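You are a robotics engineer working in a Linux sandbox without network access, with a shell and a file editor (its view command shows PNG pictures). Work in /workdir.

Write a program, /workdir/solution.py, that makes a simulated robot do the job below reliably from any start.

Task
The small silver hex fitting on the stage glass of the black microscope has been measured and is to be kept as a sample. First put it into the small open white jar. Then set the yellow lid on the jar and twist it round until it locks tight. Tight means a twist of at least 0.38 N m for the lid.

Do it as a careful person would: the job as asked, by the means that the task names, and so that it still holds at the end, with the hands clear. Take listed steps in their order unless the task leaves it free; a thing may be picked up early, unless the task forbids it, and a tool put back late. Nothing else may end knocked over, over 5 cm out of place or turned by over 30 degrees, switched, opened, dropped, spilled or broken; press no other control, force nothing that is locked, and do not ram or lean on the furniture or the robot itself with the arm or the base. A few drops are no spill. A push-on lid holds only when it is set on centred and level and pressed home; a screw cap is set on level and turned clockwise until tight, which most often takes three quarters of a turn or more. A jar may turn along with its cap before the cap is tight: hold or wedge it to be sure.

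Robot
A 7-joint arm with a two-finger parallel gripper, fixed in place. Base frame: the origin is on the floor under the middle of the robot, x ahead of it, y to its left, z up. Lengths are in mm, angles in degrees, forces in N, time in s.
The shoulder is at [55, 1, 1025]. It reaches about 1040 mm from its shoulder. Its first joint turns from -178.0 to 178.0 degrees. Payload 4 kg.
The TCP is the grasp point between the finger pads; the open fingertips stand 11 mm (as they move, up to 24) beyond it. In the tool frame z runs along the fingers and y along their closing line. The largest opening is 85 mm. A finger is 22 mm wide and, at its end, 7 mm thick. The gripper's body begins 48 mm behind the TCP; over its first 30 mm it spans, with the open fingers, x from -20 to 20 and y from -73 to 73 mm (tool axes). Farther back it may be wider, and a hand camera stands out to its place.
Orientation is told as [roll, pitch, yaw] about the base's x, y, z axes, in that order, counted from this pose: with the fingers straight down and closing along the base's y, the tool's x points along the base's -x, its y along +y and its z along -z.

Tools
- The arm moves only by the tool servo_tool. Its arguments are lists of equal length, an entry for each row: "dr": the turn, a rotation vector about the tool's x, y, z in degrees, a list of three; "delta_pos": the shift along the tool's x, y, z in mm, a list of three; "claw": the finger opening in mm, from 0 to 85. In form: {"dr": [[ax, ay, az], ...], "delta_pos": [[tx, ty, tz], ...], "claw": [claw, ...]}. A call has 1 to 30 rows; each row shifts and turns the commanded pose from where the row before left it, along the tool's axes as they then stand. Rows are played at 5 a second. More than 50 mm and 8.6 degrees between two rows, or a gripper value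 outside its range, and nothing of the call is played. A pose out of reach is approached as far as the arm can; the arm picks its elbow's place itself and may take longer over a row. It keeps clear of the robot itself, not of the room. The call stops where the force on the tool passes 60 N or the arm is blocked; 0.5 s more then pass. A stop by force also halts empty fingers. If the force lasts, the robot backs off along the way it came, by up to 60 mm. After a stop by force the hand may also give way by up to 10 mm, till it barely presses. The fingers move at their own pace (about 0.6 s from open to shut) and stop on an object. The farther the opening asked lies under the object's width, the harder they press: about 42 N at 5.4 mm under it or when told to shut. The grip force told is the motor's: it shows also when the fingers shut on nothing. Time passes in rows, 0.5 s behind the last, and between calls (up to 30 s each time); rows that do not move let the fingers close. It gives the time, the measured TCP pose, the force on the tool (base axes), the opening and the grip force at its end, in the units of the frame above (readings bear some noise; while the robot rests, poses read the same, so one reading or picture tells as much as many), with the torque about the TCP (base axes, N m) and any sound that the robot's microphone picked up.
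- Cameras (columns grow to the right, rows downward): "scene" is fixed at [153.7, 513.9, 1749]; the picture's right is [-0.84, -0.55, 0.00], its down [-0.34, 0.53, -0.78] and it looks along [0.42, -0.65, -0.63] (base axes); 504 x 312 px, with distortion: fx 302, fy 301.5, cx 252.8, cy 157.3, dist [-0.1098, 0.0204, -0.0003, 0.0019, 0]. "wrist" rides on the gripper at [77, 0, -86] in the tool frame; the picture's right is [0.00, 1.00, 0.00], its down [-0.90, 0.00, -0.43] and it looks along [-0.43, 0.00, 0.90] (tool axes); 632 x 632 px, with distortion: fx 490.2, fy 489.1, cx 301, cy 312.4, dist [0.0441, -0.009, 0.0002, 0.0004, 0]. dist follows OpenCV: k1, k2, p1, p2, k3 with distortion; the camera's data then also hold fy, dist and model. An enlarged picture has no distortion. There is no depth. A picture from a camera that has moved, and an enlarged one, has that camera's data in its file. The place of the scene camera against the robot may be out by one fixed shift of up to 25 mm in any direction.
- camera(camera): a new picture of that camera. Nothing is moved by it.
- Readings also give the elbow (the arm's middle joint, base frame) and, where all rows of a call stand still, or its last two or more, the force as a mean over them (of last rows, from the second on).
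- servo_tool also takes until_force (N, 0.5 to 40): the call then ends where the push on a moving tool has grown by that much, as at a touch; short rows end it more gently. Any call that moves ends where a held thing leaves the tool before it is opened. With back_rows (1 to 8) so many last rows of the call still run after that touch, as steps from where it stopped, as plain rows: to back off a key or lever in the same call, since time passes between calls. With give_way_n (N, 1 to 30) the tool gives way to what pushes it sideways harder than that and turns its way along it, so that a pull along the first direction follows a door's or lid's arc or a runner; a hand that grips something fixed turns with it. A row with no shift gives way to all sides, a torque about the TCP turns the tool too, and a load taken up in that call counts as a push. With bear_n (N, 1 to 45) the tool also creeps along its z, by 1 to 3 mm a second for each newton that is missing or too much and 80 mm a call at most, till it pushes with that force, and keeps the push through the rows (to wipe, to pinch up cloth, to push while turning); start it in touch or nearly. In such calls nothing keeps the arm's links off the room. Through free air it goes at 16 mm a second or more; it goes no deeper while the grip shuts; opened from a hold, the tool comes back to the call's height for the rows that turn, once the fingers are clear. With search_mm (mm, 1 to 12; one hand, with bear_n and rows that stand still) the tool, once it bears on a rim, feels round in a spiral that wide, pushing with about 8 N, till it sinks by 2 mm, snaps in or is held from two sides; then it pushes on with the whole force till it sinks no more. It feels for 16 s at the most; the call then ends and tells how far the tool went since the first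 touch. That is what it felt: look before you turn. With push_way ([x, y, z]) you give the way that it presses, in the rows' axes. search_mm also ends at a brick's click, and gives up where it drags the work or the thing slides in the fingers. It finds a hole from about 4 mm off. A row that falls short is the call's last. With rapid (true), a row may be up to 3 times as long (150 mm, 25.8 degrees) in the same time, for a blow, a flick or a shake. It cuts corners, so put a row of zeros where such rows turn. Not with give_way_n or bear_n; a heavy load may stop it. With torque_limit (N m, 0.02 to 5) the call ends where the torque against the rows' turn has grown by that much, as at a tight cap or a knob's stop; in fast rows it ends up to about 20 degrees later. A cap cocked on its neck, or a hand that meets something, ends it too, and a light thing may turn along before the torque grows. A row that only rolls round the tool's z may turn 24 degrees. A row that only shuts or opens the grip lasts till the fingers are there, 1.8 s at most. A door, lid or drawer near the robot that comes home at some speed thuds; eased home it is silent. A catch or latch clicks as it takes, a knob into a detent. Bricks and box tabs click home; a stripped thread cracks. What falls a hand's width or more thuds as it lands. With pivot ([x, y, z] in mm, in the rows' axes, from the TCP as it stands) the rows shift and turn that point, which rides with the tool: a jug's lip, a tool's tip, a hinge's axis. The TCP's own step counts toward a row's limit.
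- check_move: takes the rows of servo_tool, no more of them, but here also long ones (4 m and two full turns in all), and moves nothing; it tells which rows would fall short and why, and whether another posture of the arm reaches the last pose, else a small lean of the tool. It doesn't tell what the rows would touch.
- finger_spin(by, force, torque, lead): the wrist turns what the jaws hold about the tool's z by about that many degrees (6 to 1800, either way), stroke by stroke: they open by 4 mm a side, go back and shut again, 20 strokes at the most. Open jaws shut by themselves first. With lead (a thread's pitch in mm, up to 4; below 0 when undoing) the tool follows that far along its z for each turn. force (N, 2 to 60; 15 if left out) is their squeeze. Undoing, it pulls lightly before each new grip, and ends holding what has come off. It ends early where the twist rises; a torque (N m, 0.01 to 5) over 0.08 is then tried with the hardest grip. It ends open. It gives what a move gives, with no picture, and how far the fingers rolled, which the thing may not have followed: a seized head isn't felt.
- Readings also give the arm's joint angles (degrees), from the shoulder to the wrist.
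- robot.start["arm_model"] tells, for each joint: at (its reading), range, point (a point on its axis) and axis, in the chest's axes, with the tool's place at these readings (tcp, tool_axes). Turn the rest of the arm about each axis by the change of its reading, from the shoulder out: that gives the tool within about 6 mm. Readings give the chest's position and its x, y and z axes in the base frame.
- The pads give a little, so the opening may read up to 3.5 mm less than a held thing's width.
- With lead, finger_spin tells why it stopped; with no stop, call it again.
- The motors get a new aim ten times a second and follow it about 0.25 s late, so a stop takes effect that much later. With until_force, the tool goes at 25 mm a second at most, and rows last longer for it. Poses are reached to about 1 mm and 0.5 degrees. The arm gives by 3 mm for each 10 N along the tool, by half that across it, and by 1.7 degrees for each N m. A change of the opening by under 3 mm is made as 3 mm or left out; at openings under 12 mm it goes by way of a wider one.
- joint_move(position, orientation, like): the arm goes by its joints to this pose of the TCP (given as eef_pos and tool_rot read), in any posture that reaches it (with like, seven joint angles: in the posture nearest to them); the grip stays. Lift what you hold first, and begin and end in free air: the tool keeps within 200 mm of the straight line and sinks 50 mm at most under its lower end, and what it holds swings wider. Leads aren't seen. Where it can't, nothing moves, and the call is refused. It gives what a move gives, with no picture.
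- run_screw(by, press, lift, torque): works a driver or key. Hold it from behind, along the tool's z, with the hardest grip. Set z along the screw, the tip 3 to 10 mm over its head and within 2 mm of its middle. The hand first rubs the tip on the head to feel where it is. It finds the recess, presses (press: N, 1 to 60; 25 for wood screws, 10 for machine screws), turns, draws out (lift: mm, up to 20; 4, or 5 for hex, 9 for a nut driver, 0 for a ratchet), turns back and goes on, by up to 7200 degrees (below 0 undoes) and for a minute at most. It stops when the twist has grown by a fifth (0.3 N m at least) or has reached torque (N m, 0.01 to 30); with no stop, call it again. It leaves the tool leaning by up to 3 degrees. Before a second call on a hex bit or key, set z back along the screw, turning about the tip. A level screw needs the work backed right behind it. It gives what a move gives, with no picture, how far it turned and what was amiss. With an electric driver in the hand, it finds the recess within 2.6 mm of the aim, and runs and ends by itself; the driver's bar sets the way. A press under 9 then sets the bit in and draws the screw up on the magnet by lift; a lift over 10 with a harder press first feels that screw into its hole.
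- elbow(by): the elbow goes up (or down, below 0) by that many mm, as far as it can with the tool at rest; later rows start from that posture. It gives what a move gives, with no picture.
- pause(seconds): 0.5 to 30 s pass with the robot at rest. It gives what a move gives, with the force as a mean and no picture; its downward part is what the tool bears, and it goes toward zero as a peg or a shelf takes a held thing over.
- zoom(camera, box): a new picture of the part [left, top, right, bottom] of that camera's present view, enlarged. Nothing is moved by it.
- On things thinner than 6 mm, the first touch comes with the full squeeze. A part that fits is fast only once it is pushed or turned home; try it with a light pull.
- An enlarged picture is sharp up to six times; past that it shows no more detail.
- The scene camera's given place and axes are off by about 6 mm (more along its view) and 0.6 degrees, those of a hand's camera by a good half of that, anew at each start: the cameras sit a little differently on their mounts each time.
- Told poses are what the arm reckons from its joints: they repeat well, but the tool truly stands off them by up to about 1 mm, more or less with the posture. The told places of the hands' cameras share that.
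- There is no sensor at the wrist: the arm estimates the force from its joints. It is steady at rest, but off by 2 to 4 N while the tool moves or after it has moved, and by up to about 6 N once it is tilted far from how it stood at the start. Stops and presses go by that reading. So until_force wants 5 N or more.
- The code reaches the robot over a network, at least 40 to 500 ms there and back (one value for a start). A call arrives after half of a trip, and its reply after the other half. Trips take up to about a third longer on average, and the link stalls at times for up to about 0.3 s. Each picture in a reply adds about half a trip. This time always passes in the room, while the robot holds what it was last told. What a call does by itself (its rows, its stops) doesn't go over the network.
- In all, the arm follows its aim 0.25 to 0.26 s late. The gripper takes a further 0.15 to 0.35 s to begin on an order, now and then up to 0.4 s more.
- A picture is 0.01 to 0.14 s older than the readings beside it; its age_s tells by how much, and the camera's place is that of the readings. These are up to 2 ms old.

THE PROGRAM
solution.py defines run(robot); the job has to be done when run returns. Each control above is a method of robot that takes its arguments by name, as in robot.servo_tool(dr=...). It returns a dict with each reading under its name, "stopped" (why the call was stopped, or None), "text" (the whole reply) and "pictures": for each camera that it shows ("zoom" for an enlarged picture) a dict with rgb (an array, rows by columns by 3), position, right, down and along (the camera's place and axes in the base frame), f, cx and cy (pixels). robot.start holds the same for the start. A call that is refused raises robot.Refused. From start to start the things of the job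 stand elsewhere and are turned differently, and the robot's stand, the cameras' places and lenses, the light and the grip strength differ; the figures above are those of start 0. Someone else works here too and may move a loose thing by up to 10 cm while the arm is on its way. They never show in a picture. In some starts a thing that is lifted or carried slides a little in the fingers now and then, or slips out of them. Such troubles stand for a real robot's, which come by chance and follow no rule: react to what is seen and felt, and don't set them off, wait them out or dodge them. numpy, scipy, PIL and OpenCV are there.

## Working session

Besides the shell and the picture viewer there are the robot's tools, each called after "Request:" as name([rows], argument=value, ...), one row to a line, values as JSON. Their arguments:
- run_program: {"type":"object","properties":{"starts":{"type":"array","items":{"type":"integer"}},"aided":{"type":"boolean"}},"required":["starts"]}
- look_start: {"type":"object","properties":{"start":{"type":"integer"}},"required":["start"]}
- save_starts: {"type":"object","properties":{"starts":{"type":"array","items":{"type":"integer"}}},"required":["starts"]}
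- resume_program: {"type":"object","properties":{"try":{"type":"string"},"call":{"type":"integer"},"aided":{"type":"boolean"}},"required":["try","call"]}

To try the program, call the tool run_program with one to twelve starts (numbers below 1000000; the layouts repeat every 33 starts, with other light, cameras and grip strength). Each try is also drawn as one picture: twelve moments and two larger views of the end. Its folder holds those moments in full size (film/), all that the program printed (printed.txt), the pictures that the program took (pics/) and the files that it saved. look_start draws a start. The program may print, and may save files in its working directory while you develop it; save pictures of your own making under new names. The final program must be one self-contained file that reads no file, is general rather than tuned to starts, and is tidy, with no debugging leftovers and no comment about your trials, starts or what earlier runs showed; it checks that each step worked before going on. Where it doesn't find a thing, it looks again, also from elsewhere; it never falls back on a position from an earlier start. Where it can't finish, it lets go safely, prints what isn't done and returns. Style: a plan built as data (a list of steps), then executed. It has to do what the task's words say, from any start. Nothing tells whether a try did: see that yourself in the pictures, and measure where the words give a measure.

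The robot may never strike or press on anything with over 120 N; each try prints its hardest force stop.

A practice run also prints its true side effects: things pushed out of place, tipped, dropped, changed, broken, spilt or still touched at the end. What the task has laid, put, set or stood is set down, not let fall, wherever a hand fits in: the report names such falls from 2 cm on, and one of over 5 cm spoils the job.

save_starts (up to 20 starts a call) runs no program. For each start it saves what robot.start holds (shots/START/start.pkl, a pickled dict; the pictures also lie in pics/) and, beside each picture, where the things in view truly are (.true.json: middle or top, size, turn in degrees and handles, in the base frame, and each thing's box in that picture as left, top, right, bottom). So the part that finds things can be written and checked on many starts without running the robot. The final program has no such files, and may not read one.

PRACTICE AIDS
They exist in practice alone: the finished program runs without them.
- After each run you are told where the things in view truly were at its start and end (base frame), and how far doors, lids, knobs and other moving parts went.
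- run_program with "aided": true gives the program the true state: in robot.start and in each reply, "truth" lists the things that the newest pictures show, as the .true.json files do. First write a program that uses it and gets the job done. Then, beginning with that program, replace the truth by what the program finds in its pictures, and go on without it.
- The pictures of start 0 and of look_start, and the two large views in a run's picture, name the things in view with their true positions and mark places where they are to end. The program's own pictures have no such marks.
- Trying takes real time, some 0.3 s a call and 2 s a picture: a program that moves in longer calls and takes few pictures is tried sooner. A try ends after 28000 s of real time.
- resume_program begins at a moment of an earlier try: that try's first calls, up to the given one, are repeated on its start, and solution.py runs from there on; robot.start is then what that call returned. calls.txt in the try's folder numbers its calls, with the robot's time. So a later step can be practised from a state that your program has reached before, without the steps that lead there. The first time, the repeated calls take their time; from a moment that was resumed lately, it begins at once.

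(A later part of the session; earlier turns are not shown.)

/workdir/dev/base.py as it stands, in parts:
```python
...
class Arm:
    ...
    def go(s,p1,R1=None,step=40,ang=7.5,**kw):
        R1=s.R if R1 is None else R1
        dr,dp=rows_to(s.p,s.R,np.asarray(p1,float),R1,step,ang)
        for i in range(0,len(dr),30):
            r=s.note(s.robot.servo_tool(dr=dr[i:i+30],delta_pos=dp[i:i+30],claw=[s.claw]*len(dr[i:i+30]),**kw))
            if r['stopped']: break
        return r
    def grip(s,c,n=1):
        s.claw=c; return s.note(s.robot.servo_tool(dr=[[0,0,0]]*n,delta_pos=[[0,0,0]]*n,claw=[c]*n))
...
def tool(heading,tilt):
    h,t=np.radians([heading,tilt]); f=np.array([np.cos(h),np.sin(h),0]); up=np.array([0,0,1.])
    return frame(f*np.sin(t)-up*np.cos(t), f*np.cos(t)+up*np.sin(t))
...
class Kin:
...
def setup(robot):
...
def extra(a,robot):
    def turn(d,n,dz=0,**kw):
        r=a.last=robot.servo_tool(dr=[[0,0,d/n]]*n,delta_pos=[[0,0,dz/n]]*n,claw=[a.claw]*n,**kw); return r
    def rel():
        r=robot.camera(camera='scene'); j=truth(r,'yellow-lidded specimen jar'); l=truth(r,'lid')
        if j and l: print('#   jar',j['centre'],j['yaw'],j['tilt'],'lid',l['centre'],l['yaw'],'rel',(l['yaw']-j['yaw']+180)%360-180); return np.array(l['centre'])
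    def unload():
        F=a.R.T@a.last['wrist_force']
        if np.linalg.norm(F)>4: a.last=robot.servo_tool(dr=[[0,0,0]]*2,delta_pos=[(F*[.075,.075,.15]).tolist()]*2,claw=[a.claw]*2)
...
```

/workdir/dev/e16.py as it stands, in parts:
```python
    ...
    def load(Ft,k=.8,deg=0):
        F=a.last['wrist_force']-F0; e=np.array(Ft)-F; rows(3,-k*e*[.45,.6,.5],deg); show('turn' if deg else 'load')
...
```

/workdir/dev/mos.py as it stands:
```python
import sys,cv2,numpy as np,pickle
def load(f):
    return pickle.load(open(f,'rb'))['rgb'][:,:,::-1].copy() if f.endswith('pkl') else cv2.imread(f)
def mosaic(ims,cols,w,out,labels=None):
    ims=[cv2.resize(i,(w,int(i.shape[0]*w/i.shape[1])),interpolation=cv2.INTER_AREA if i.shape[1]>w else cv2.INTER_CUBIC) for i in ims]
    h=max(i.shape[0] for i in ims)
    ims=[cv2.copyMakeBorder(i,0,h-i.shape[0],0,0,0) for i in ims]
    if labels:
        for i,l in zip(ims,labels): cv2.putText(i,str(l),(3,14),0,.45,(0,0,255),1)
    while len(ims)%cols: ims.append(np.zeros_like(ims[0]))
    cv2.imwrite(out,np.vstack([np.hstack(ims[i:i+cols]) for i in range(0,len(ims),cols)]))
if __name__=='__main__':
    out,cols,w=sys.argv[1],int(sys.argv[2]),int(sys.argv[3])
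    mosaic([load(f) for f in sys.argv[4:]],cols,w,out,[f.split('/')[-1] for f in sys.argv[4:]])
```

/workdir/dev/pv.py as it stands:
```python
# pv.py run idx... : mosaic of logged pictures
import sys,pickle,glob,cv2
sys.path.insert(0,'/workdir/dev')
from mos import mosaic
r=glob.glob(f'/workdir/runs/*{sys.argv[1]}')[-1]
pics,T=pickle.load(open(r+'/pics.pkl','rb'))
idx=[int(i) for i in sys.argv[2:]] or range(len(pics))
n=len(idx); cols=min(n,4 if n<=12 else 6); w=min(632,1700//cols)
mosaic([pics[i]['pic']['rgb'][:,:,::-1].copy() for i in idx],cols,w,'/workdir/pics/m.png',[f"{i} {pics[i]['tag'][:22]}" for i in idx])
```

```bash
cd /workdir && python - <<'E'
import pickle
pics,T=pickle.load(open('runs/027_start0/pics.pkl','rb'))
for t in pics[-1]['truth']: print(t)
print()
for k,t in T.items(): print(k, t.get('centre'), t.get('size'), {a:b for a,b in t.items() if a not in('name','centre','size','box')})
E
cat runs/027_start0/printed.txt | head; tail -5 runs/027_start0/calls.txt; cat dev/e14.py; cat dev/e9.py
```

```text
{'name': 'hex fitting', 'centre': [478.0, 139.0, 933.0], 'size': [30.0, 26.0, 30.0], 'yaw': 32.0, 'tilt': 0, 'foot_top_z': [918.0, 948.0]}
{'name': 'yellow-lidded specimen jar', 'centre': [480.0, 142.0, 943.0], 'size': [56.0, 56.0, 58.0], 'yaw': 11.0, 'tilt': 0, 'foot_top_z': [914.0, 972.0]}
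{'name': 'lid', 'centre': [480.0, 142.0, 968.0], 'size': [47.0, 47.0, 15.0], 'yaw': -146.0, 'tilt': 0, 'foot_top_z': [961.0, 976.0]}
{'name': 'measuring microscope lamp dial', 'centre': [541.0, -90.0, 978.0], 'handles': [[534.0, -90.0, 978.0]], 'moves': 'turns', 'axis': [1.0, 0.0, 0.0], 'pivot': [550.0, -90.0, 978.0], 'now': 180.0, 'shut_open': [0.0, 180.0]}
{'name': 'micrometer case', 'centre': [650.0, 420.0, 926.0], 'size': [240.0, 120.0, 24.0], 'yaw': -90.0, 'tilt': 0, 'foot_top_z': [914.0, 938.0]}
{'name': 'outside micrometer', 'centre': [650.0, 415.0, 935.0], 'size': [158.0, 66.0, 18.0], 'yaw': -90.0, 'tilt': 0, 'foot_top_z': [926.0, 944.0]}
{'name': 'third counter unit shallow drawer', 'centre': [630.0, 155.0, 766.0], 'handles': [[417.0, 155.0, 786.0]], 'moves': 'slides', 'axis': [-1.0, 0.0, 0.0], 'now': 0.0, 'shut_open': [0.0, 394.0]}
{'name': 'instrument case', 'centre': [850.0, 340.0, 927.0], 'size': [170.0, 90.0, 25.0], 'yaw': -93.0, 'tilt': 0, 'foot_top_z': [914.0, 939.0]}

hex fitting [478.0, 139.0, 933.0] [30.0, 26.0, 30.0] {'yaw': 32.0, 'tilt': 0, 'foot_top_z': [918.0, 948.0]}
yellow-lidded specimen jar [480.0, 142.0, 943.0] [56.0, 56.0, 58.0] {'yaw': 11.0, 'tilt': 0, 'foot_top_z': [914.0, 972.0]}
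measuring microscope lamp dial [541.0, -90.0, 978.0] None {'handles': [[534.0, -90.0, 978.0]], 'moves': 'turns', 'axis': [1.0, 0.0, 0.0], 'pivot': [550.0, -90.0, 978.0], 'now': 180.0, 'shut_open': [0.0, 180.0]}
lid [480.0, 142.0, 968.0] [47.0, 47.0, 15.0] {'yaw': -146.0, 'tilt': 0, 'foot_top_z': [961.0, 976.0]}
measuring microscope stage [690.0, -201.0, 1114.0] None {'moves': 'slides', 'axis': [0.0, -1.0, 0.0], 'now': 0.0, 'shut_open': [-20.0, 20.0]}
measuring microscope cross slide [689.0, -200.0, 1062.0] None {'moves': 'slides', 'axis': [1.0, 0.0, 0.0], 'now': 0.0, 'shut_open': [-20.0, 20.0]}
measuring microscope front feed screw [524.0, -263.0, 1062.0] None {'handles': [[496.0, -277.0, 1062.0]], 'moves': 'turns', 'axis': [1.0, 0.0, 0.0], 'pivot': [540.0, -260.0, 1062.0], 'now': 0.0, 'shut_open': [-3600.0, 3600.0]}
measuring microscope head [735.0, -200.0, 1423.0] None {'moves': 'slides', 'axis': [0.0, 0.0, -1.0], 'now': 10.0, 'shut_open': [0.0, 40.0]}
outside micrometer [650.0, 415.0, 935.0] [158.0, 66.0, 18.0] {'yaw': -90.0, 'tilt': 0, 'foot_top_z': [926.0, 944.0]}
micrometer case [650.0, 420.0, 926.0] [240.0, 120.0, 24.0] {'yaw': -90.0, 'tilt': 0, 'foot_top_z': [914.0, 938.0]}
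third counter unit shallow drawer [630.0, 155.0, 766.0] None {'handles': [[417.0, 155.0, 786.0]], 'moves': 'slides', 'axis': [-1.0, 0.0, 0.0], 'now': 0.0, 'shut_open': [0.0, 394.0]}
instrument case [850.0, 340.0, 927.0] [170.0, 90.0, 25.0] {'yaw': -93.0, 'tilt': 0, 'foot_top_z': [914.0, 939.0]}
measuring microscope side feed screw [693.0, -466.0, 1124.0] None {'handles': [[707.0, -494.0, 1124.0]], 'moves': 'turns', 'axis': [0.0, 1.0, 0.0], 'pivot': [690.0, -450.0, 1124.0], 'now': 0.0, 'shut_open': [-3600.0, 3600.0]}
fourth counter unit shallow drawer [630.0, -310.0, 765.0] None {'handles': [[417.0, -310.0, 786.0]], 'moves': 'slides', 'axis': [-1.0, 0.0, 0.0], 'now': 0.0, 'shut_open': [0.0, 394.0]}
third counter unit medium drawer [621.0, 155.0, 522.0] None {'handles': [[417.0, 155.0, 545.0]], 'moves': 'slides', 'axis': [-1.0, 0.0, 0.0], 'now': 0.0, 'shut_open': [0.0, 394.0]}
213 343.4 s servo_tool
214 344.6 s servo_tool
215 346.4 s servo_tool
216 347.3 s servo_tool
217 347.4 s camera
def run(robot):
    a,jm,tr=setup(robot); a.claw=0; turn,rel,unload=extra(a,robot)
    unload(); c=rel(); a.grip(62)
    a.go([c[0],c[1],1060],tool(0,0)); a.go([c[0],c[1],1060],tool(-45,0)); R=tool(-45,68)
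    back=13
    g=np.array([c[0],c[1],971])-R[:,2]*back
    off=g-[c[0],c[1],968]
    a.go(g-R[:,2]*50,R); a.go(g,R); a.go(g,R); a.grip(0); a.look('w0'); rel(); print('# g',g)
    w=np.array([640,15,968.])+off
    a.go(g+[0,0,10],R); a.go(w+[0,30,10],R); a.go(w+[0,0,2],R); a.go(w+[0,0,2],R)
    a.go(w+[0,-30,2],R,step=1.5,until_force=6); print('# wall',a.p-off,a.last['wrist_force'])
    def show(n):
        r=a.last; print('#',n,(a.p-off).round(1),r['tool_rot'],'F',r['wrist_force'],'T',r['ft_torque'],r['finger_gap'],r['stopped'])
    way=unit([0,-.75,-.66])
    def bear(n,deg,N):
        a.note(robot.servo_tool(dr=[(a.R.T@[0,0,-deg/n]).tolist()]*n,delta_pos=[[0,0,0]]*n,claw=[0]*n,bear_n=N,push_way=(a.R.T@way).tolist(),pivot=(R.T@-off).tolist()))
    bear(8,0,20); show('20'); bear(8,0,45); show('45'); a.look('w1')
    for i in range(5):
        bear(3,5,45); show('turn'); a.look('w%d'%(i+2)); rel()
    unload(); show('unl'); unload(); show('unl')
    a.go(a.p+[0,10,8]); a.go(w+[0,30,10],R); a.go(g+[0,0,10],R); a.go(g,R); a.grip(62); rel()
def run(robot):
    a,jm,tr=setup(robot); a.claw=0
    def turn(d,n,claw=0,dz=0,**kw):
        r=a.last=robot.servo_tool(dr=[[0,0,d/n]]*n,delta_pos=[[0,0,dz/n]]*n,claw=[claw]*n,**kw); return r
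    def rel():
        r=robot.camera(camera='scene'); j=truth(r,'yellow-lidded specimen jar'); l=truth(r,'lid')
        if j and l: print('#   jar',j['centre'],j['yaw'],'lid',l['yaw'],'rel',(l['yaw']-j['yaw']+180)%360-180); return np.array(l['centre'])
    def unload():
        F=a.last['wrist_force'][2]
        if F>4: turn(0,2,dz=-0.3*F)
    unload(); c=rel(); a.grip(62)
    for N in (0,20,40):
        a.go([c[0],c[1],982],tool(0,0)); a.go([c[0],c[1],982],tool(0,0))
        if N: a.grip(0)
        lim=0.13+N*0.007; hist=[]
        for i in range(30):
            if N: turn(0,7,bear_n=N)
            F=a.last['wrist_force'][2]
            r=turn(24,4,0 if N else 62,torque_limit=lim,**({'bear_n':N} if N else {})); hit=bool(r['stopped'])
            hist.append((round(lim,2),int(hit),round(F),round(r['ft_torque'][2],2),round(r['eef_pos'][2]))); lim=max(0.03,lim+(0.03 if hit else -0.03))
            unload(); a.claw=0 if N else 62
            a.go([c[0],c[1],a.p[2]],tool(0,0))
            if N and a.p[2]<979.5: a.grip(62); a.go([c[0],c[1],982],tool(0,0)); a.grip(0)
        print('#',N,'mean',np.mean([h[0] for h in hist[4:]]),hist); rel(); a.grip(62)
    a.go([c[0],c[1],982],tool(0,0)); a.grip(0); turn(0,7,bear_n=30)
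    for d in (3,3,3,3,-3,-3,-3,-3,-3,-3,-3,-3,3,3,3,3):
        r=robot.servo_tool(dr=[[0,0,0]],delta_pos=[[0,d,0]],claw=[0],bear_n=30); a.last=r; print('# drag',d,r['eef_pos'],r['wrist_force'])
    unload(); a.grip(62); rel()
```

```bash
cd /workdir && for r in 012 013 014 015 016 017 018 019 020 021 022; do echo "== $r"; ls runs/${r}_start0 | tr '\n' ' '; echo; grep -h "^#" runs/${r}_start0/log.txt 2>/dev/null | cut -c1-130 | head -14; done
```

```text
== 012
calls.txt film film.png log.txt pics printed.txt solution.py w1.pkl 
== 013
calls.txt film film.png log.txt pics printed.txt solution.py 
== 014
calls.txt film film.png log.txt pics printed.txt solution.py 
#   jar [472.0, 156.0, 943.0] 112.0 lid 121.0 rel 9.0
# 0 mean 0.10346153846153847 [(0.13, 0, 0, -0.07, 982), (0.1, 0, 1, -0.1, 982), (0.07, 1, 0, -0.12, 982), (0.1, 1, 0, 0.0, 982), (
#   jar [472.0, 155.0, 943.0] 112.0 lid 121.0 rel 9.0
# 20 mean 0.15807692307692306 [(0.27, 0, 20, 0.03, 982), (0.24, 0, 20, 0.11, 982), (0.21, 1, 20, -0.12, 982), (0.24, 0, 19, -0.13,
#   jar [472.0, 156.0, 943.0] 112.0 lid 121.0 rel 9.0
# 40 mean 0.3326923076923076 [(0.41, 1, 39, 0.0, 982), (0.44, 0, 40, 0.17, 981), (0.41, 0, 40, 0.1, 981), (0.38, 0, 39, 0.02, 981)
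#   jar [519.0, 164.0, 943.0] -151.0 lid -145.0 rel 6.0
# drag 3 [472.7, 154.9, 938.6] [-0.1, 2.2, 7.0]
# drag 3 [472.7, 154.7, 938.6] [-3.0, 4.7, 17.6]
# drag 3 [472.7, 154.6, 938.5] [-4.6, 9.4, 26.2]
# drag 3 [472.7, 154.4, 938.5] [-5.5, 12.6, 27.9]
# drag -3 [472.7, 154.5, 938.5] [-5.6, 9.2, 29.9]
# drag -3 [472.7, 154.5, 938.5] [-6.5, 3.9, 31.5]
# drag -3 [472.7, 154.6, 938.5] [-7.6, -0.2, 31.5]
== 015
calls.txt film film.png log.txt pics printed.txt solution.py 
#   jar [472.0, 156.0, 943.0] 112.0 0 lid 121.0 rel 9.0
# drag 4 [472.4, 155.2, 981.7] [-3.5, 2.5, 25.5] [0.03, -0.03, -0.12]
# drag 4 [472.6, 153.5, 981.8] [-2.4, 6.5, 23.8] [0.02, -0.07, -0.06]
# drag 4 [473.4, 149.3, 981.8] [-2.0, 6.2, 23.8] [0.08, -0.15, -0.13]
# drag -4 [473.4, 149.6, 981.7] [-1.4, 1.6, 26.1] [-0.06, -0.09, -0.09]
# drag -4 [473.6, 150.2, 981.6] [-0.7, -4.5, 26.1] [0.0, -0.04, -0.1]
# drag -4 [474.0, 153.0, 981.7] [-1.4, -6.4, 25.7] [0.02, -0.23, -0.05]
# drag -4 [474.1, 156.5, 981.5] [-1.4, -7.1, 23.7] [-0.11, -0.33, 0.04]
# drag -4 [474.5, 160.3, 981.6] [-1.6, -6.6, 25.2] [-0.23, -0.15, 0.04]
# drag -4 [474.4, 165.3, 981.6] [0.9, -5.7, 24.6] [-0.18, 0.06, 0.0]
# drag 4 [474.4, 165.0, 981.6] [-0.1, -1.0, 24.3] [0.09, -0.02, -0.02]
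# drag 4 [474.5, 164.1, 981.9] [0.5, 3.0, 23.6] [0.36, -0.05, -0.05]
# drag 4 [474.1, 161.0, 981.8] [0.9, 6.3, 25.6] [0.13, 0.08, -0.16]
# drag 4 [474.0, 157.5, 981.8] [1.1, 6.1, 25.3] [0.22, 0.26, -0.23]
== 016
calls.txt film film.png log.txt pics printed.txt solution.py w1.pkl w2.pkl w3.pkl w4.pkl 
#   jar [473.0, 155.0, 943.0] 112.0 0 lid [472.0, 155.0, 968.0] 121.0 rel 9.0
# stage [ 587.9   23.2 1207.6] [(585.0, -0.33), (588.6, -0.29), (592.3, -0.24), (591.6, 0.1), (589.3, 0.25), (585.6, 0.27), (582.3
#   jar [591.0, 23.0, 1169.0] 112.0 1 lid [591.0, 23.0, 1194.0] 121.0 rel 9.0
# tray [617.7 336.8 992.7] [(613.9, -0.23), (617.8, -0.23), (621.3, -0.2), (620.5, 0.0), (616.5, -0.01), (613.5, 0.04), (612.2, 0.
#   jar [618.0, 338.0, 955.0] 113.0 1 lid [619.0, 337.0, 980.0] 122.0 rel 9.0
# counter [508.  151.  980.7] [(503.7, -0.22), (506.7, -0.22), (510.8, -0.23), (510.3, 0.05), (509.6, 0.25), (506.0, 0.22), (503.2
#   jar [508.0, 151.0, 943.0] 113.0 1 lid [508.0, 151.0, 968.0] 121.0 rel 8.0
== 017
calls.txt film film.png log.txt pics printed.txt solution.py 
#   jar [472.0, 157.0, 943.0] 157.0 1 lid [471.0, 156.0, 968.0] -165.0 rel 38.0
#   jar [468.0, 156.0, 943.0] -24.0 0 lid [468.0, 156.0, 969.0] 15.0 rel 39.0
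#   jar [469.0, 155.0, 943.0] -144.0 0 lid [469.0, 155.0, 969.0] -105.0 rel 39.0
#   jar [469.0, 155.0, 943.0] -144.0 0 lid [469.0, 155.0, 969.0] -105.0 rel 39.0
== 018
calls.txt film film.png log.txt pics printed.txt solution.py w0.pkl w1.pkl 
#   jar [472.0, 155.0, 943.0] 112.0 0 lid [472.0, 156.0, 968.0] 121.0 rel 9.0
# dz 30 [ 639.7   20.8 1004.1] [1.7, 1.5, 0.0]
# dz 20 [640.2  21.5 994.4] [1.8, 0.3, -2.2]
# dz 10 [640.   17.9 984.2] [1.3, 1.3, -1.1]
# dz 5 [639.9  16.3 979.2] [0.5, 1.3, -0.8]
# dz 1 [639.7  15.8 975.4] [2.8, 1.4, 1.5]
== 019
calls.txt film film.png log.txt pics printed.txt solution.py w0.pkl w1.pkl w10.pkl w15.pkl w20.pkl w30.pkl w5.pkl 
#   jar [472.0, 155.0, 943.0] 112.0 0 lid [472.0, 156.0, 968.0] 121.0 rel 9.0
#   jar [472.0, 155.0, 943.0] 112.0 0 lid [472.0, 155.0, 968.0] 121.0 rel 9.0
# g [472.         158.54414429 971.58975779]
# dz 30 [ 639.8   10.8 1001.3] [2.0, 0.7, -0.5] [-0.02, 0.45, -0.4]
# dz 20 [639.8  10.5 991. ] [1.3, 0.2, -1.6] [-0.03, 0.32, -0.23]
# dz 15 [639.8  10.3 987.2] [0.9, 0.0, 0.2] [0.1, 0.43, -0.26]
# dz 10 [640.6  10.5 981.7] [1.8, 1.5, 0.7] [0.05, 0.36, -0.34]
# dz 5 [640.1  10.7 977.1] [2.0, 0.7, 0.4] [0.0, 0.53, -0.4]
# dz 1 [640.1   9.3 972.2] [1.9, 0.2, -1.4] [0.01, 0.62, -0.3]
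#   jar [472.0, 155.0, 943.0] 111.0 0 lid [472.0, 155.0, 968.0] 120.0 rel 9.0
== 020
calls.txt film film.png log.txt pics printed.txt solution.py w0.pkl w1.pkl w2.pkl w3.pkl w4.pkl w5.pkl w6.pkl 
#   jar [472.0, 155.0, 943.0] 112.0 0 lid [472.0, 156.0, 968.0] 121.0 rel 9.0
#   jar [473.0, 156.0, 943.0] 112.0 0 lid [473.0, 156.0, 968.0] 121.0 rel 9.0
# g [463.47696612 164.52303388 975.86988571]
# wall [640.72303388   8.07696612 970.33011429] [1.2, 0.7, -1.6]
# 20 [640.8   7.7 968.1] [-0.4, 68.6, 135.2] F [-1.5, 13.7, 13.8] T [-0.13, 0.3, -0.47] 47.1 None
# 45 [640.6   7.5 967.7] [-1.0, 69.4, 135.1] F [-4.4, 27.7, 33.7] T [-0.53, 0.29, -0.54] 47.1 None
# turn [643.4   7.3 967.5] [-0.9, 69.0, 130.7] F [-1.7, 25.8, 34.1] T [-0.81, 0.27, -0.35] 47.1 None
#   jar [644.0, 7.0, 942.0] 109.0 0 lid [644.0, 7.0, 968.0] 118.0 rel 9.0
# turn [646.3   6.8 967.5] [-1.3, 69.1, 125.5] F [0.6, 25.2, 34.6] T [-0.82, 0.38, 0.09] 47.1 None
#   jar [646.0, 5.0, 942.0] 104.0 0 lid [646.0, 5.0, 968.0] 113.0 rel 9.0
# turn [648.2   6.5 967.2] [-4.0, 69.1, 118.7] F [3.5, 26.0, 37.4] T [-0.53, 0.05, 0.3] 47.1 None
#   jar [647.0, 5.0, 942.0] 102.0 1 lid [647.0, 5.0, 968.0] 109.0 rel 7.0
# turn [649.5   6.5 966.9] [-4.5, 69.0, 113.5] F [3.6, 27.6, 36.9] T [-0.54, 0.09, 0.25] 47.1 None
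#   jar [648.0, 5.0, 943.0] 100.0 2 lid [648.0, 4.0, 968.0] 104.0 rel 4.0
== 021
calls.txt film film.png log.txt pics printed.txt solution.py w0.pkl w2.pkl w3.pkl w4.pkl w5.pkl w6.pkl 
#   jar [472.0, 155.0, 943.0] 112.0 0 lid [472.0, 156.0, 968.0] 121.0 rel 9.0
#   jar [473.0, 156.0, 943.0] 112.0 0 lid [473.0, 156.0, 968.0] 121.0 rel 9.0
# g [463.54368117 166.07784835 975.28828201]
# tare [ 1.55 -0.51 -1.94]
# wall [640.15631883   6.42215165 969.91171799] [1.0, 0.8, -2.4]
# load [640.6   6.1 968.5] [-1.4, 69.9, 128.8] F [-0.8  2.9  0.1] T [-0.11, 0.35, -0.01] 47.1 None
# load [641.1   6.  968.2] [-1.4, 70.0, 128.8] F [-3.8  7.1  6.6] T [-0.19, 0.43, -0.1] 47.1 None
# load [641.7   6.  967.9] [-1.7, 70.1, 128.6] F [-8.2 14.1 13.6] T [-0.27, 0.49, -0.27] 47.1 None
# load [642.3   6.  967.7] [-1.5, 70.3, 128.8] F [-12.5  19.3  20. ] T [-0.29, 0.44, -0.43] 47.1 None
# load [642.7   5.9 967.6] [-1.7, 70.5, 128.7] F [-13.6  23.5  23.8] T [-0.42, 0.39, -0.48] 47.1 None
#   jar [644.0, 6.0, 943.0] 113.0 0 lid [644.0, 5.0, 968.0] 122.0 rel 9.0
# turn [645.7   4.6 968.1] [-3.3, 70.1, 122.1] F [-7.6 20.4 22.2] T [0.08, 0.39, -0.01] 47.1 None
#   jar [647.0, 5.0, 943.0] 108.0 2 lid [647.0, 4.0, 968.0] 117.0 rel 9.0
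# load [646.2   4.6 968.1] [-3.6, 70.3, 121.9] F [-9.  24.2 26. ] T [0.0, 0.34, -0.09] 47.1 None
== 022
calls.txt film film.png log.txt pics printed.txt solution.py w0.pkl 
#   jar [473.0, 155.0, 943.0] 112.0 0 lid [473.0, 156.0, 968.0] 121.0 rel 9.0
#   jar [474.0, 156.0, 943.0] 113.0 0 lid [474.0, 156.0, 968.0] 121.0 rel 8.0
# g [464.54368117 166.07784835 975.28828201]
# tare [ 0.4  -0.93 -1.71]
# wall [640.15631883   5.82215165 969.01171799] [0.2, 0.4, -0.9]
# load [640.1   5.7 968.1] [-0.1, 69.9, 130.1] F [0.8 8.3 6.9] T [-0.13, 0.31, -0.19] 47.1 None
# load [639.9   5.6 968. ] [-0.8, 70.3, 129.9] F [ 1.5 15.1 17.3] T [-0.27, 0.29, -0.11] 47.1 None
# load [639.7   5.9 967.9] [-1.4, 70.6, 130.1] F [ 2.9 26.1 29.4] T [-0.45, 0.26, -0.14] 47.1 None
# load [639.4   6.  967.9] [-1.6, 70.8, 130.3] F [ 6.2 30.  33.4] T [-0.56, 0.28, -0.04] 47.1 None
# load [639.1   6.  967.9] [-1.7, 70.8, 130.5] F [ 8.2 31.7 33.5] T [-0.57, 0.27, -0.01] 47.1 None
#   jar [641.0, 6.0, 943.0] 115.0 1 lid [640.0, 6.0, 968.0] 124.0 rel 9.0
# turn [639.3   4.9 968. ] [-3.8, 70.8, 124.2] F [14.1 31.  33.8] T [-0.37, 0.08, 0.1] 47.1 None
#   jar [641.0, 5.0, 943.0] 112.0 1 lid [640.0, 5.0, 968.0] 119.0 rel 7.0
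# turn [638.7   4.  968.2] [-7.5, 70.3, 115.8] F [ 9.4 31.5 35.9] T [-0.03, -0.21, 0.4] 47.1 None
```

```bash
cd /workdir && cat > dev/e17.py <<'E'
def run(robot):
    a,jm,tr=setup(robot); a.claw=0; turn,rel,unload=extra(a,robot)
    c=rel()
    def un():
        for i in range(3): unload()
    turn(165,11,bear_n=10); print('# 10',a.last['wrist_force'],a.p); rel()
    for N in (3,6,10,15,20,25,30,35,40,45):
        un(); a.grip(62); c=rel()
        j=a.last['joint angles'][6]
        if j<0:
            turn(-(100-j),20)
        R=a.R; h=np.degrees(np.arctan2(R[1,0],R[0,0]))
        a.go([c[0],c[1],982],tool(h,0)); a.grip(0)
        turn(0,5,bear_n=N)
        turn(72,12,bear_n=N); print('# N',N,a.last['wrist_force'],a.last['ft_torque'],a.p)
    un(); a.grip(62); rel()
E
cat dev/base.py dev/e17.py > solution.py; cat dev/e12.py; cat dev/e7.py dev/e6.py
```

```text
def run(robot):
    a,jm,tr=setup(robot); a.claw=0; turn,rel,unload=extra(a,robot)
    unload(); c=rel(); a.grip(62)
    a.go([c[0],c[1],982],tool(0,0)); a.go([c[0],c[1],982],tool(0,0))
    a.note(robot.finger_spin(by=180,force=40,torque=0.5,lead=4)); c=rel()
    a.go([c[0],c[1],982],tool(0,0))
    a.note(robot.finger_spin(by=120,force=60,torque=0.5)); c=rel()
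    a.go([c[0],c[1],1040],tool(0,0)); rel()
def run(robot):
    a,jm,tr=setup(robot); a.claw=0
    def turn(d,n,**kw): return a.note(robot.servo_tool(dr=[[0,0,d/n]]*n,delta_pos=[[0,0,0]]*n,claw=[0]*n,**kw))
    turn(0,4,bear_n=45)
    for i in range(9):
        turn(8,4,bear_n=45); a.note(robot.pause(seconds=1)); tr()
    a.grip(60); a.note(robot.pause(seconds=1)); tr()
    a.look('w1')
def run(robot):
    a,jm,tr=setup(robot); a.claw=0
    R=tool(170,0)
    a.go([469,156,1005],R); a.go([469,156,1003],R); tr()
    a.go([469,156,965],R,step=3,until_force=6); tr()
    for i in range(8):
        n=5
        r=a.note(robot.servo_tool(dr=[[0,0,7.5]]*n,delta_pos=[[0,0,0]]*n,claw=[0]*n,bear_n=30,torque_limit=0.6)); tr()
        if r['stopped']: break
    a.look('w1')
```

Request:
resume_program(try="runs/027_start0", call=87, aided=true)

```text
start 0: the program ran to its end; ended at 275 s after 97 calls; force stops 0; side effects: none; picture: runs/028_start0/film.png
truly, at the start (base frame, mm): hex fitting middle [668.0, -235.0, 1155.0], turned 179.0 degrees; yellow-lidded specimen jar middle [479.0, 144.0, 943.0], turned 160.0 degrees; measuring microscope lamp dial middle [541.0, -90.0, 978.0], turned to 180.0 degrees (shut 0.0, open 180.0); lid middle [550.0, 220.0, 921.0], turned -90.0 degrees; measuring microscope stage middle [690.0, -201.0, 1114.0], slid to 0.0 (shut -20.0, open 20.0); measuring microscope cross slide middle [689.0, -200.0, 1062.0], slid to 0.0 (shut -20.0, open 20.0)
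truly, at the end (base frame, mm): yellow-lidded specimen jar middle [525.0, 91.0, 943.0], turned -98.0 degrees; lid middle [525.0, 91.0, 968.0], turned 117.0 degrees; measuring microscope lamp dial middle [541.0, -90.0, 978.0], turned to 180.0 degrees (shut 0.0, open 180.0); third counter unit shallow drawer middle [630.0, 155.0, 766.0], slid to 0.0 (shut 0.0, open 394.0); measuring microscope cross slide middle [689.0, -200.0, 1062.0], slid to 0.0 (shut -20.0, open 20.0); micrometer case middle [650.0, 420.0, 926.0], turned -90.0 degrees; measuring microscope stage middle [690.0, -201.0, 1114.0], slid to 0.0 (shut -20.0, open 20.0); outside micrometer middle [650.0, 415.0, 935.0], turned -90.0 degrees; instrument case middle [900.0, 140.0, 944.0], turned -90.0 degrees; instrument case middle [850.0, 340.0, 927.0], turned -93.0 degrees
truly, parts that move: measuring microscope lamp dial turns from 0 (shut) to 180 (open) degrees: 180 at the start, 180 to 180 on the way, 180 at the end; measuring microscope stage slides from -20 (shut) to 20 (open) mm: 0 at the start, 0 to 0 on the way, 0 at the end; measuring microscope cross slide slides from -20 (shut) to 20 (open) mm: 0 at the start, 0 to 0 on the way, 0 at the end; measuring microscope head slides from 0 (shut) to 40 (open) mm: 10 at the start, 10 to 10 on the way, 10 at the end; third counter unit shallow drawer slides from 0 (shut) to 394 (open) mm: 0 at the start, 0 to 0 on the way, 0 at the end; fourth counter unit shallow drawer slides from 0 (shut) to 394 (open) mm: 0 at the start, 0 to 0 on the way, 0 at the end; third counter unit medium drawer slides from 0 (shut) to 394 (open) mm: 0 at the start, 0 to 0 on the way, 0 at the end; measuring microscope front feed screw turns from -3600 (shut) to 3600 (open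) degrees: 0 at the start, 0 to 0 on the way, 0 at the end
```

```bash
cd /workdir && grep "^#" runs/028_start0/log.txt | cut -c1-140; grep -o "fingers rolled.*" runs/017_start0/log.txt | cut -c1-300; cat dev/e10.py | head -30
```

```text
#   jar [515.0, 96.0, 943.0] 167.0 1 lid [515.0, 96.0, 971.0] -87.0 rel 106.0
# 10 [-2.4, -0.3, 10.0] [515.7  95.2 983.1]
#   jar [516.0, 96.0, 943.0] 152.0 0 lid [516.0, 96.0, 969.0] 108.0 rel -44.0
#   jar [515.0, 95.0, 943.0] 152.0 0 lid [515.0, 95.0, 969.0] 108.0 rel -44.0
# N 3 [-0.2, -1.5, 3.6] [0.08, -0.1, 0.05] [515.4  94.9 981.9]
#   jar [515.0, 94.0, 943.0] 80.0 0 lid [515.0, 94.0, 969.0] 36.0 rel -44.0
# N 6 [-0.1, -1.6, 6.4] [-0.07, 0.12, -0.06] [516.3  93.2 982.2]
#   jar [516.0, 94.0, 943.0] 9.0 0 lid [516.0, 94.0, 969.0] -36.0 rel -45.0
# N 10 [-0.3, -1.3, 9.0] [0.0, 0.2, 0.1] [516.8  93.7 980.7]
#   jar [519.0, 89.0, 943.0] 9.0 0 lid [519.0, 89.0, 968.0] -104.0 rel -113.0
# N 15 [0.0, -2.4, 15.2] [0.05, 0.07, 0.1] [520.9  88.  981. ]
#   jar [520.0, 89.0, 943.0] -38.0 0 lid [520.0, 88.0, 968.0] -176.0 rel -138.0
# N 20 [-1.4, -3.4, 19.4] [0.02, 0.25, -0.03] [522.   86.9 982. ]
#   jar [521.0, 87.0, 943.0] -109.0 0 lid [521.0, 87.0, 968.0] 112.0 rel -139.0
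# N 25 [1.0, -4.0, 24.3] [-0.07, 0.6, 0.05] [523.5  85.7 981.3]
#   jar [521.0, 87.0, 943.0] -180.0 0 lid [521.0, 87.0, 968.0] 40.0 rel -140.0
# N 30 [-1.8, -4.0, 30.3] [0.35, 0.26, -0.02] [524.7  87.  981.3]
#   jar [522.0, 86.0, 943.0] 110.0 0 lid [522.0, 86.0, 968.0] -31.0 rel -141.0
# N 35 [-1.3, -0.9, 34.6] [-0.39, -0.28, 0.01] [527.   85.9 981.7]
#   jar [525.0, 86.0, 943.0] 39.0 0 lid [525.0, 86.0, 968.0] -104.0 rel -143.0
# N 40 [0.2, -3.2, 40.3] [0.17, 0.09, 0.01] [529.8  85.9 979.8]
#   jar [522.0, 92.0, 943.0] -30.0 0 lid [522.0, 92.0, 968.0] -174.0 rel -144.0
# N 45 [1.2, -0.5, 45.2] [-0.15, -0.11, 0.25] [526.8  92.9 976. ]
#   jar [525.0, 91.0, 943.0] -98.0 0 lid [525.0, 91.0, 968.0] 117.0 rel -145.0
fingers rolled: 180.0 | strokes: 2
fingers rolled: 120.0 | strokes: 2
def run(robot):
    a,jm,tr=setup(robot); a.claw=0
    def turn(d,n,dz=0,**kw):
        r=a.last=robot.servo_tool(dr=[[0,0,d/n]]*n,delta_pos=[[0,0,dz/n]]*n,claw=[a.claw]*n,**kw); return r
    def rel():
        r=robot.camera(camera='scene'); j=truth(r,'yellow-lidded specimen jar'); l=truth(r,'lid')
        if j and l: print('#   jar',j['centre'],j['yaw'],j['tilt'],'lid',l['yaw'],'rel',(l['yaw']-j['yaw']+180)%360-180); return np.array(l['centre'])
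    def unload():
        F=a.last['wrist_force'][2]
        if F>4: turn(0,2,dz=-0.3*F)
    unload(); c=rel(); a.grip(62)
    a.go([c[0],c[1],982],tool(0,0)); a.go([c[0],c[1],982],tool(0,0)); a.grip(0); turn(0,7,bear_n=25)
    for d in (4,4,4,-4,-4,-4,-4,-4,-4,4,4,4,4):
        r=robot.servo_tool(dr=[[0,0,0]],delta_pos=[[0,d,0]],claw=[0],bear_n=25); a.last=r; print('# drag',d,r['eef_pos'],r['wrist_force'],r['ft_torque'])
    unload(); a.grip(62); c=rel()
    a.go([c[0],c[1],1015],tool(0,0)); a.grip(30); a.go([c[0],c[1],1005],tool(0,0)); a.go([c[0],c[1],1005],tool(0,0))
    a.go([c[0],c[1],990],tool(0,0),step=2,until_force=6); print('# touch',a.last['eef_pos'],a.last['wrist_force'])
    for N in (30,45,55):
        for i in range(3):
            r=turn(0,3,dz=0.3*(N-a.last['wrist_force'][2])); print('# load',r['eef_pos'],r['wrist_force'],r['finger_gap'],r['stopped'])
        r=turn(24,4); print('# turn',r['eef_pos'],r['tool_rot'],r['wrist_force'],r['ft_torque'],r['finger_gap'],r['stopped']); rel()
    unload(); a.go(a.p+[0,0,30]); rel()
```

```bash
cd /workdir && python dev/lp.py; grep -h "finger_force\|grip" -r runs/023_start*/log.txt | head -3; ls shots | wc -l; python - <<'E'
import pickle
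s=pickle.load(open('/workdir/shots/5/start.pkl','rb'))
print(s.keys()); print(s['text'][:3000])
E
```

```text
34 45 tilt45 (np.float64(0.319), array([  4.,  -1., -35.]))
    psi -60 (np.float64(0.342), array([ 21.,  -2., -27.]))
    psi -45 (np.float64(0.334), array([ 18.,  -3., -28.]))
    psi -30 (np.float64(0.333), array([ 16.,  -4., -29.]))
    psi -15 (np.float64(0.337), array([ 18.,  -7., -27.]))
    psi 0 (np.float64(0.353), array([ 22.,  -9., -26.]))
    psi 15 (np.float64(0.386), array([ 30., -13., -24.]))
    psi 30 (np.float64(0.429), array([ 32., -14., -29.]))
    psi 45 (np.float64(0.429), array([ 32., -14., -29.]))
    psi 60 (np.float64(0.424), array([ 32., -14., -29.]))
34 55 tilt45 (np.float64(0.319), array([  4.,  -1., -35.]))
    psi -60 (np.float64(0.342), array([ 21.,  -2., -27.]))
    psi -45 (np.float64(0.334), array([ 18.,  -3., -28.]))
    psi -30 (np.float64(0.333), array([ 16.,  -4., -29.]))
    psi -15 (np.float64(0.337), array([ 18.,  -7., -27.]))
    psi 0 (np.float64(0.353), array([ 22.,  -9., -26.]))
    psi 15 (np.float64(0.386), array([ 30., -13., -24.]))
    psi 30 (np.float64(0.453), array([ 43., -16., -22.]))
    psi 45 (np.float64(0.505), array([ 43., -18., -30.]))
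    psi 60 (np.float64(0.495), array([ 45., -15., -28.]))
42 45 tilt45 (np.float64(0.394), array([  5.,  -2., -43.]))
    psi -60 (np.float64(0.422), array([ 26.,  -2., -33.]))
    psi -45 (np.float64(0.413), array([ 22.,  -3., -34.]))
    psi -30 (np.float64(0.411), array([ 20.,  -5., -35.]))
    psi -15 (np.float64(0.416), array([ 22.,  -8., -34.]))
    psi 0 (np.float64(0.436), array([ 27., -12., -32.]))
    psi 15 (np.float64(0.446), array([ 28., -13., -33.]))
    psi 30 (np.float64(0.441), array([ 28., -13., -33.]))
    psi 45 (np.float64(0.438), array([ 31., -14., -29.]))
    psi 60 (np.float64(0.435), array([ 32., -14., -29.]))
42 55 tilt45 (np.float64(0.394), array([  5.,  -2., -43.]))
    psi -60 (np.float64(0.422), array([ 26.,  -2., -33.]))
    psi -45 (np.float64(0.413), array([ 22.,  -3., -34.]))
    psi -30 (np.float64(0.411), array([ 20.,  -5., -35.]))
    psi -15 (np.float64(0.416), array([ 22.,  -8., -34.]))
    psi 0 (np.float64(0.436), array([ 27., -12., -32.]))
    psi 15 (np.float64(0.477), array([ 37., -16., -30.]))
    psi 30 (np.float64(0.526), array([ 39., -18., -35.]))
    psi 45 (np.float64(0.525), array([ 39., -18., -35.]))
    psi 60 (np.float64(0.519), array([ 39., -17., -36.]))
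50 45 tilt45 (np.float64(0.415), array([  1.,  -0., -45.]))
    psi -60 (np.float64(0.461), array([ 31.,  -7., -32.]))
    psi -45 (np.float64(0.465), array([ 27.,  -7., -35.]))
    psi -30 (np.float64(0.464), array([ 28.,  -7., -35.]))
    psi -15 (np.float64(0.461), array([ 28., -10., -34.]))
    psi 0 (np.float64(0.457), array([ 28., -11., -34.]))
    psi 15 (np.float64(0.453), array([ 28., -12., -33.]))
    psi 30 (np.float64(0.449), array([ 28., -13., -33.]))
    psi 45 (np.float64(0.446), array([ 28., -13., -33.]))
    psi 60 (np.float64(0.443), array([ 31., -13., -30.]))
50 55 tilt45 (np.float64(0.469), array([  6.,  -2., -51.]))
    psi -60 (np.float64(0.503), array([ 31.,  -3., -40.]))
    psi -45 (np.float64(0.491), array([ 26.,  -4., -41.]))
    psi -30 (np.float64(0.49), array([ 24.,  -6., -42.]))
    psi -15 (np.float64(0.496), array([ 26., -10., -40.]))
    psi 0 (np.float64(0.519), array([ 32., -14., -39.]))
    psi 15 (np.float64(0.543), array([ 34., -16., -40.]))
    psi 30 (np.float64(0.538), array([ 34., -16., -40.]))
    psi 45 (np.float64(0.534), array([ 39., -17., -36.]))
    psi 60 (np.float64(0.531), array([ 39., -17., -36.]))
33
dict_keys(['stopped', 'text', 't', 'eef_pos', 'tool_rot', 'wrist_force', 'ft_torque', 'finger_gap', 'finger_force', 'joint angles', 'elbow', 'chest position', 'chest axes', 'pictures', 'arm_model'])
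t: 0.0
eef_pos: [373.7, 8.6, 1129.5]
tool_rot: [0.0, -0.1, 0.0]
wrist_force: [0.0, 0.0, 0.0]
ft_torque: [0.0, 0.0, 0.0]
finger_gap: 85.1
finger_force: 0.1
joint angles: [-109.3, -25.7, -73.1, 89.9, -24.7, 97.2, -145.4]
elbow: [112.9, 180.0, 1401.1]
chest position: [-0.0, -0.1, 1024.8]
chest axes: [[1.0, 0.0, 0.0], [0.0, 1.0, 0.0], [0.0, 0.0, 1.0]]
```

```bash
cd /workdir && python dev/pv.py 027_start0 9 13 15 16 17 20 24 25 && python - <<'E'
import pickle,cv2
p=pickle.load(open('/workdir/runs/020_start0/w3.pkl','rb'))
cv2.imwrite('/workdir/pics/a.png',p['rgb'][:,:,::-1])
E
```

```text
(no output)
```

View /workdir/pics/m.png

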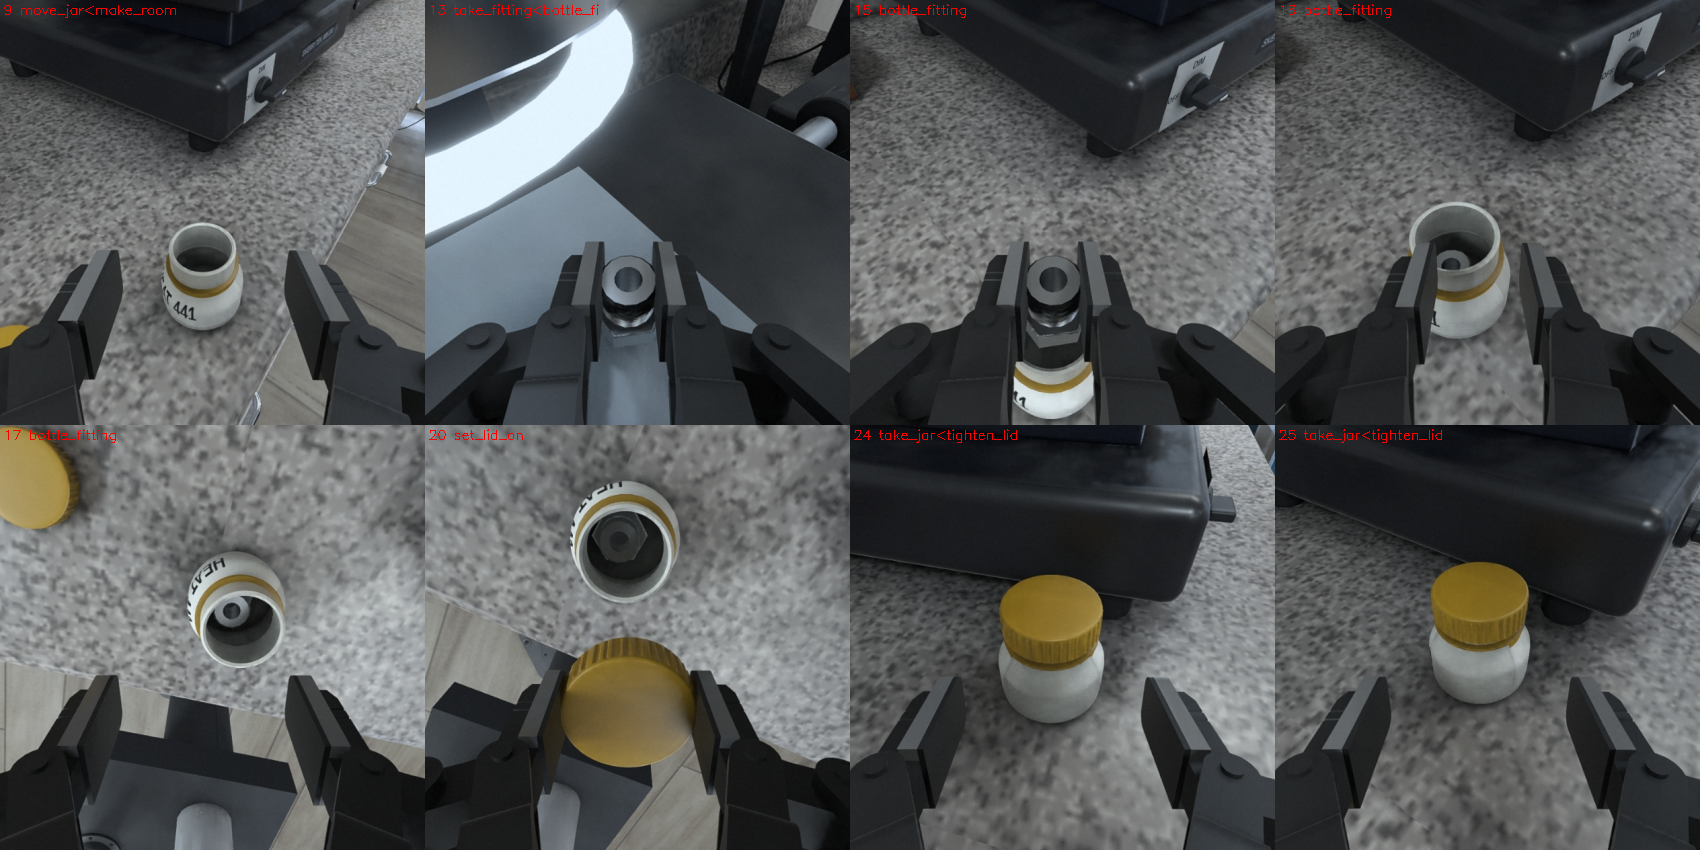

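```bash
cd /workdir && cat > solution.py <<'E'
def run(robot):
    r=robot.servo_tool(dr=[[0,0,0]]*3,delta_pos=[[0,0,0]]*3,claw=[0]*3)
    r=robot.servo_tool(dr=[[0,0,0]]*3,delta_pos=[[0,0,0]]*3,claw=[0]*3)
    open('log.txt','w').write(f"{r['finger_gap']} {r['finger_force']}\n")
E
```

```text
(no output)
```

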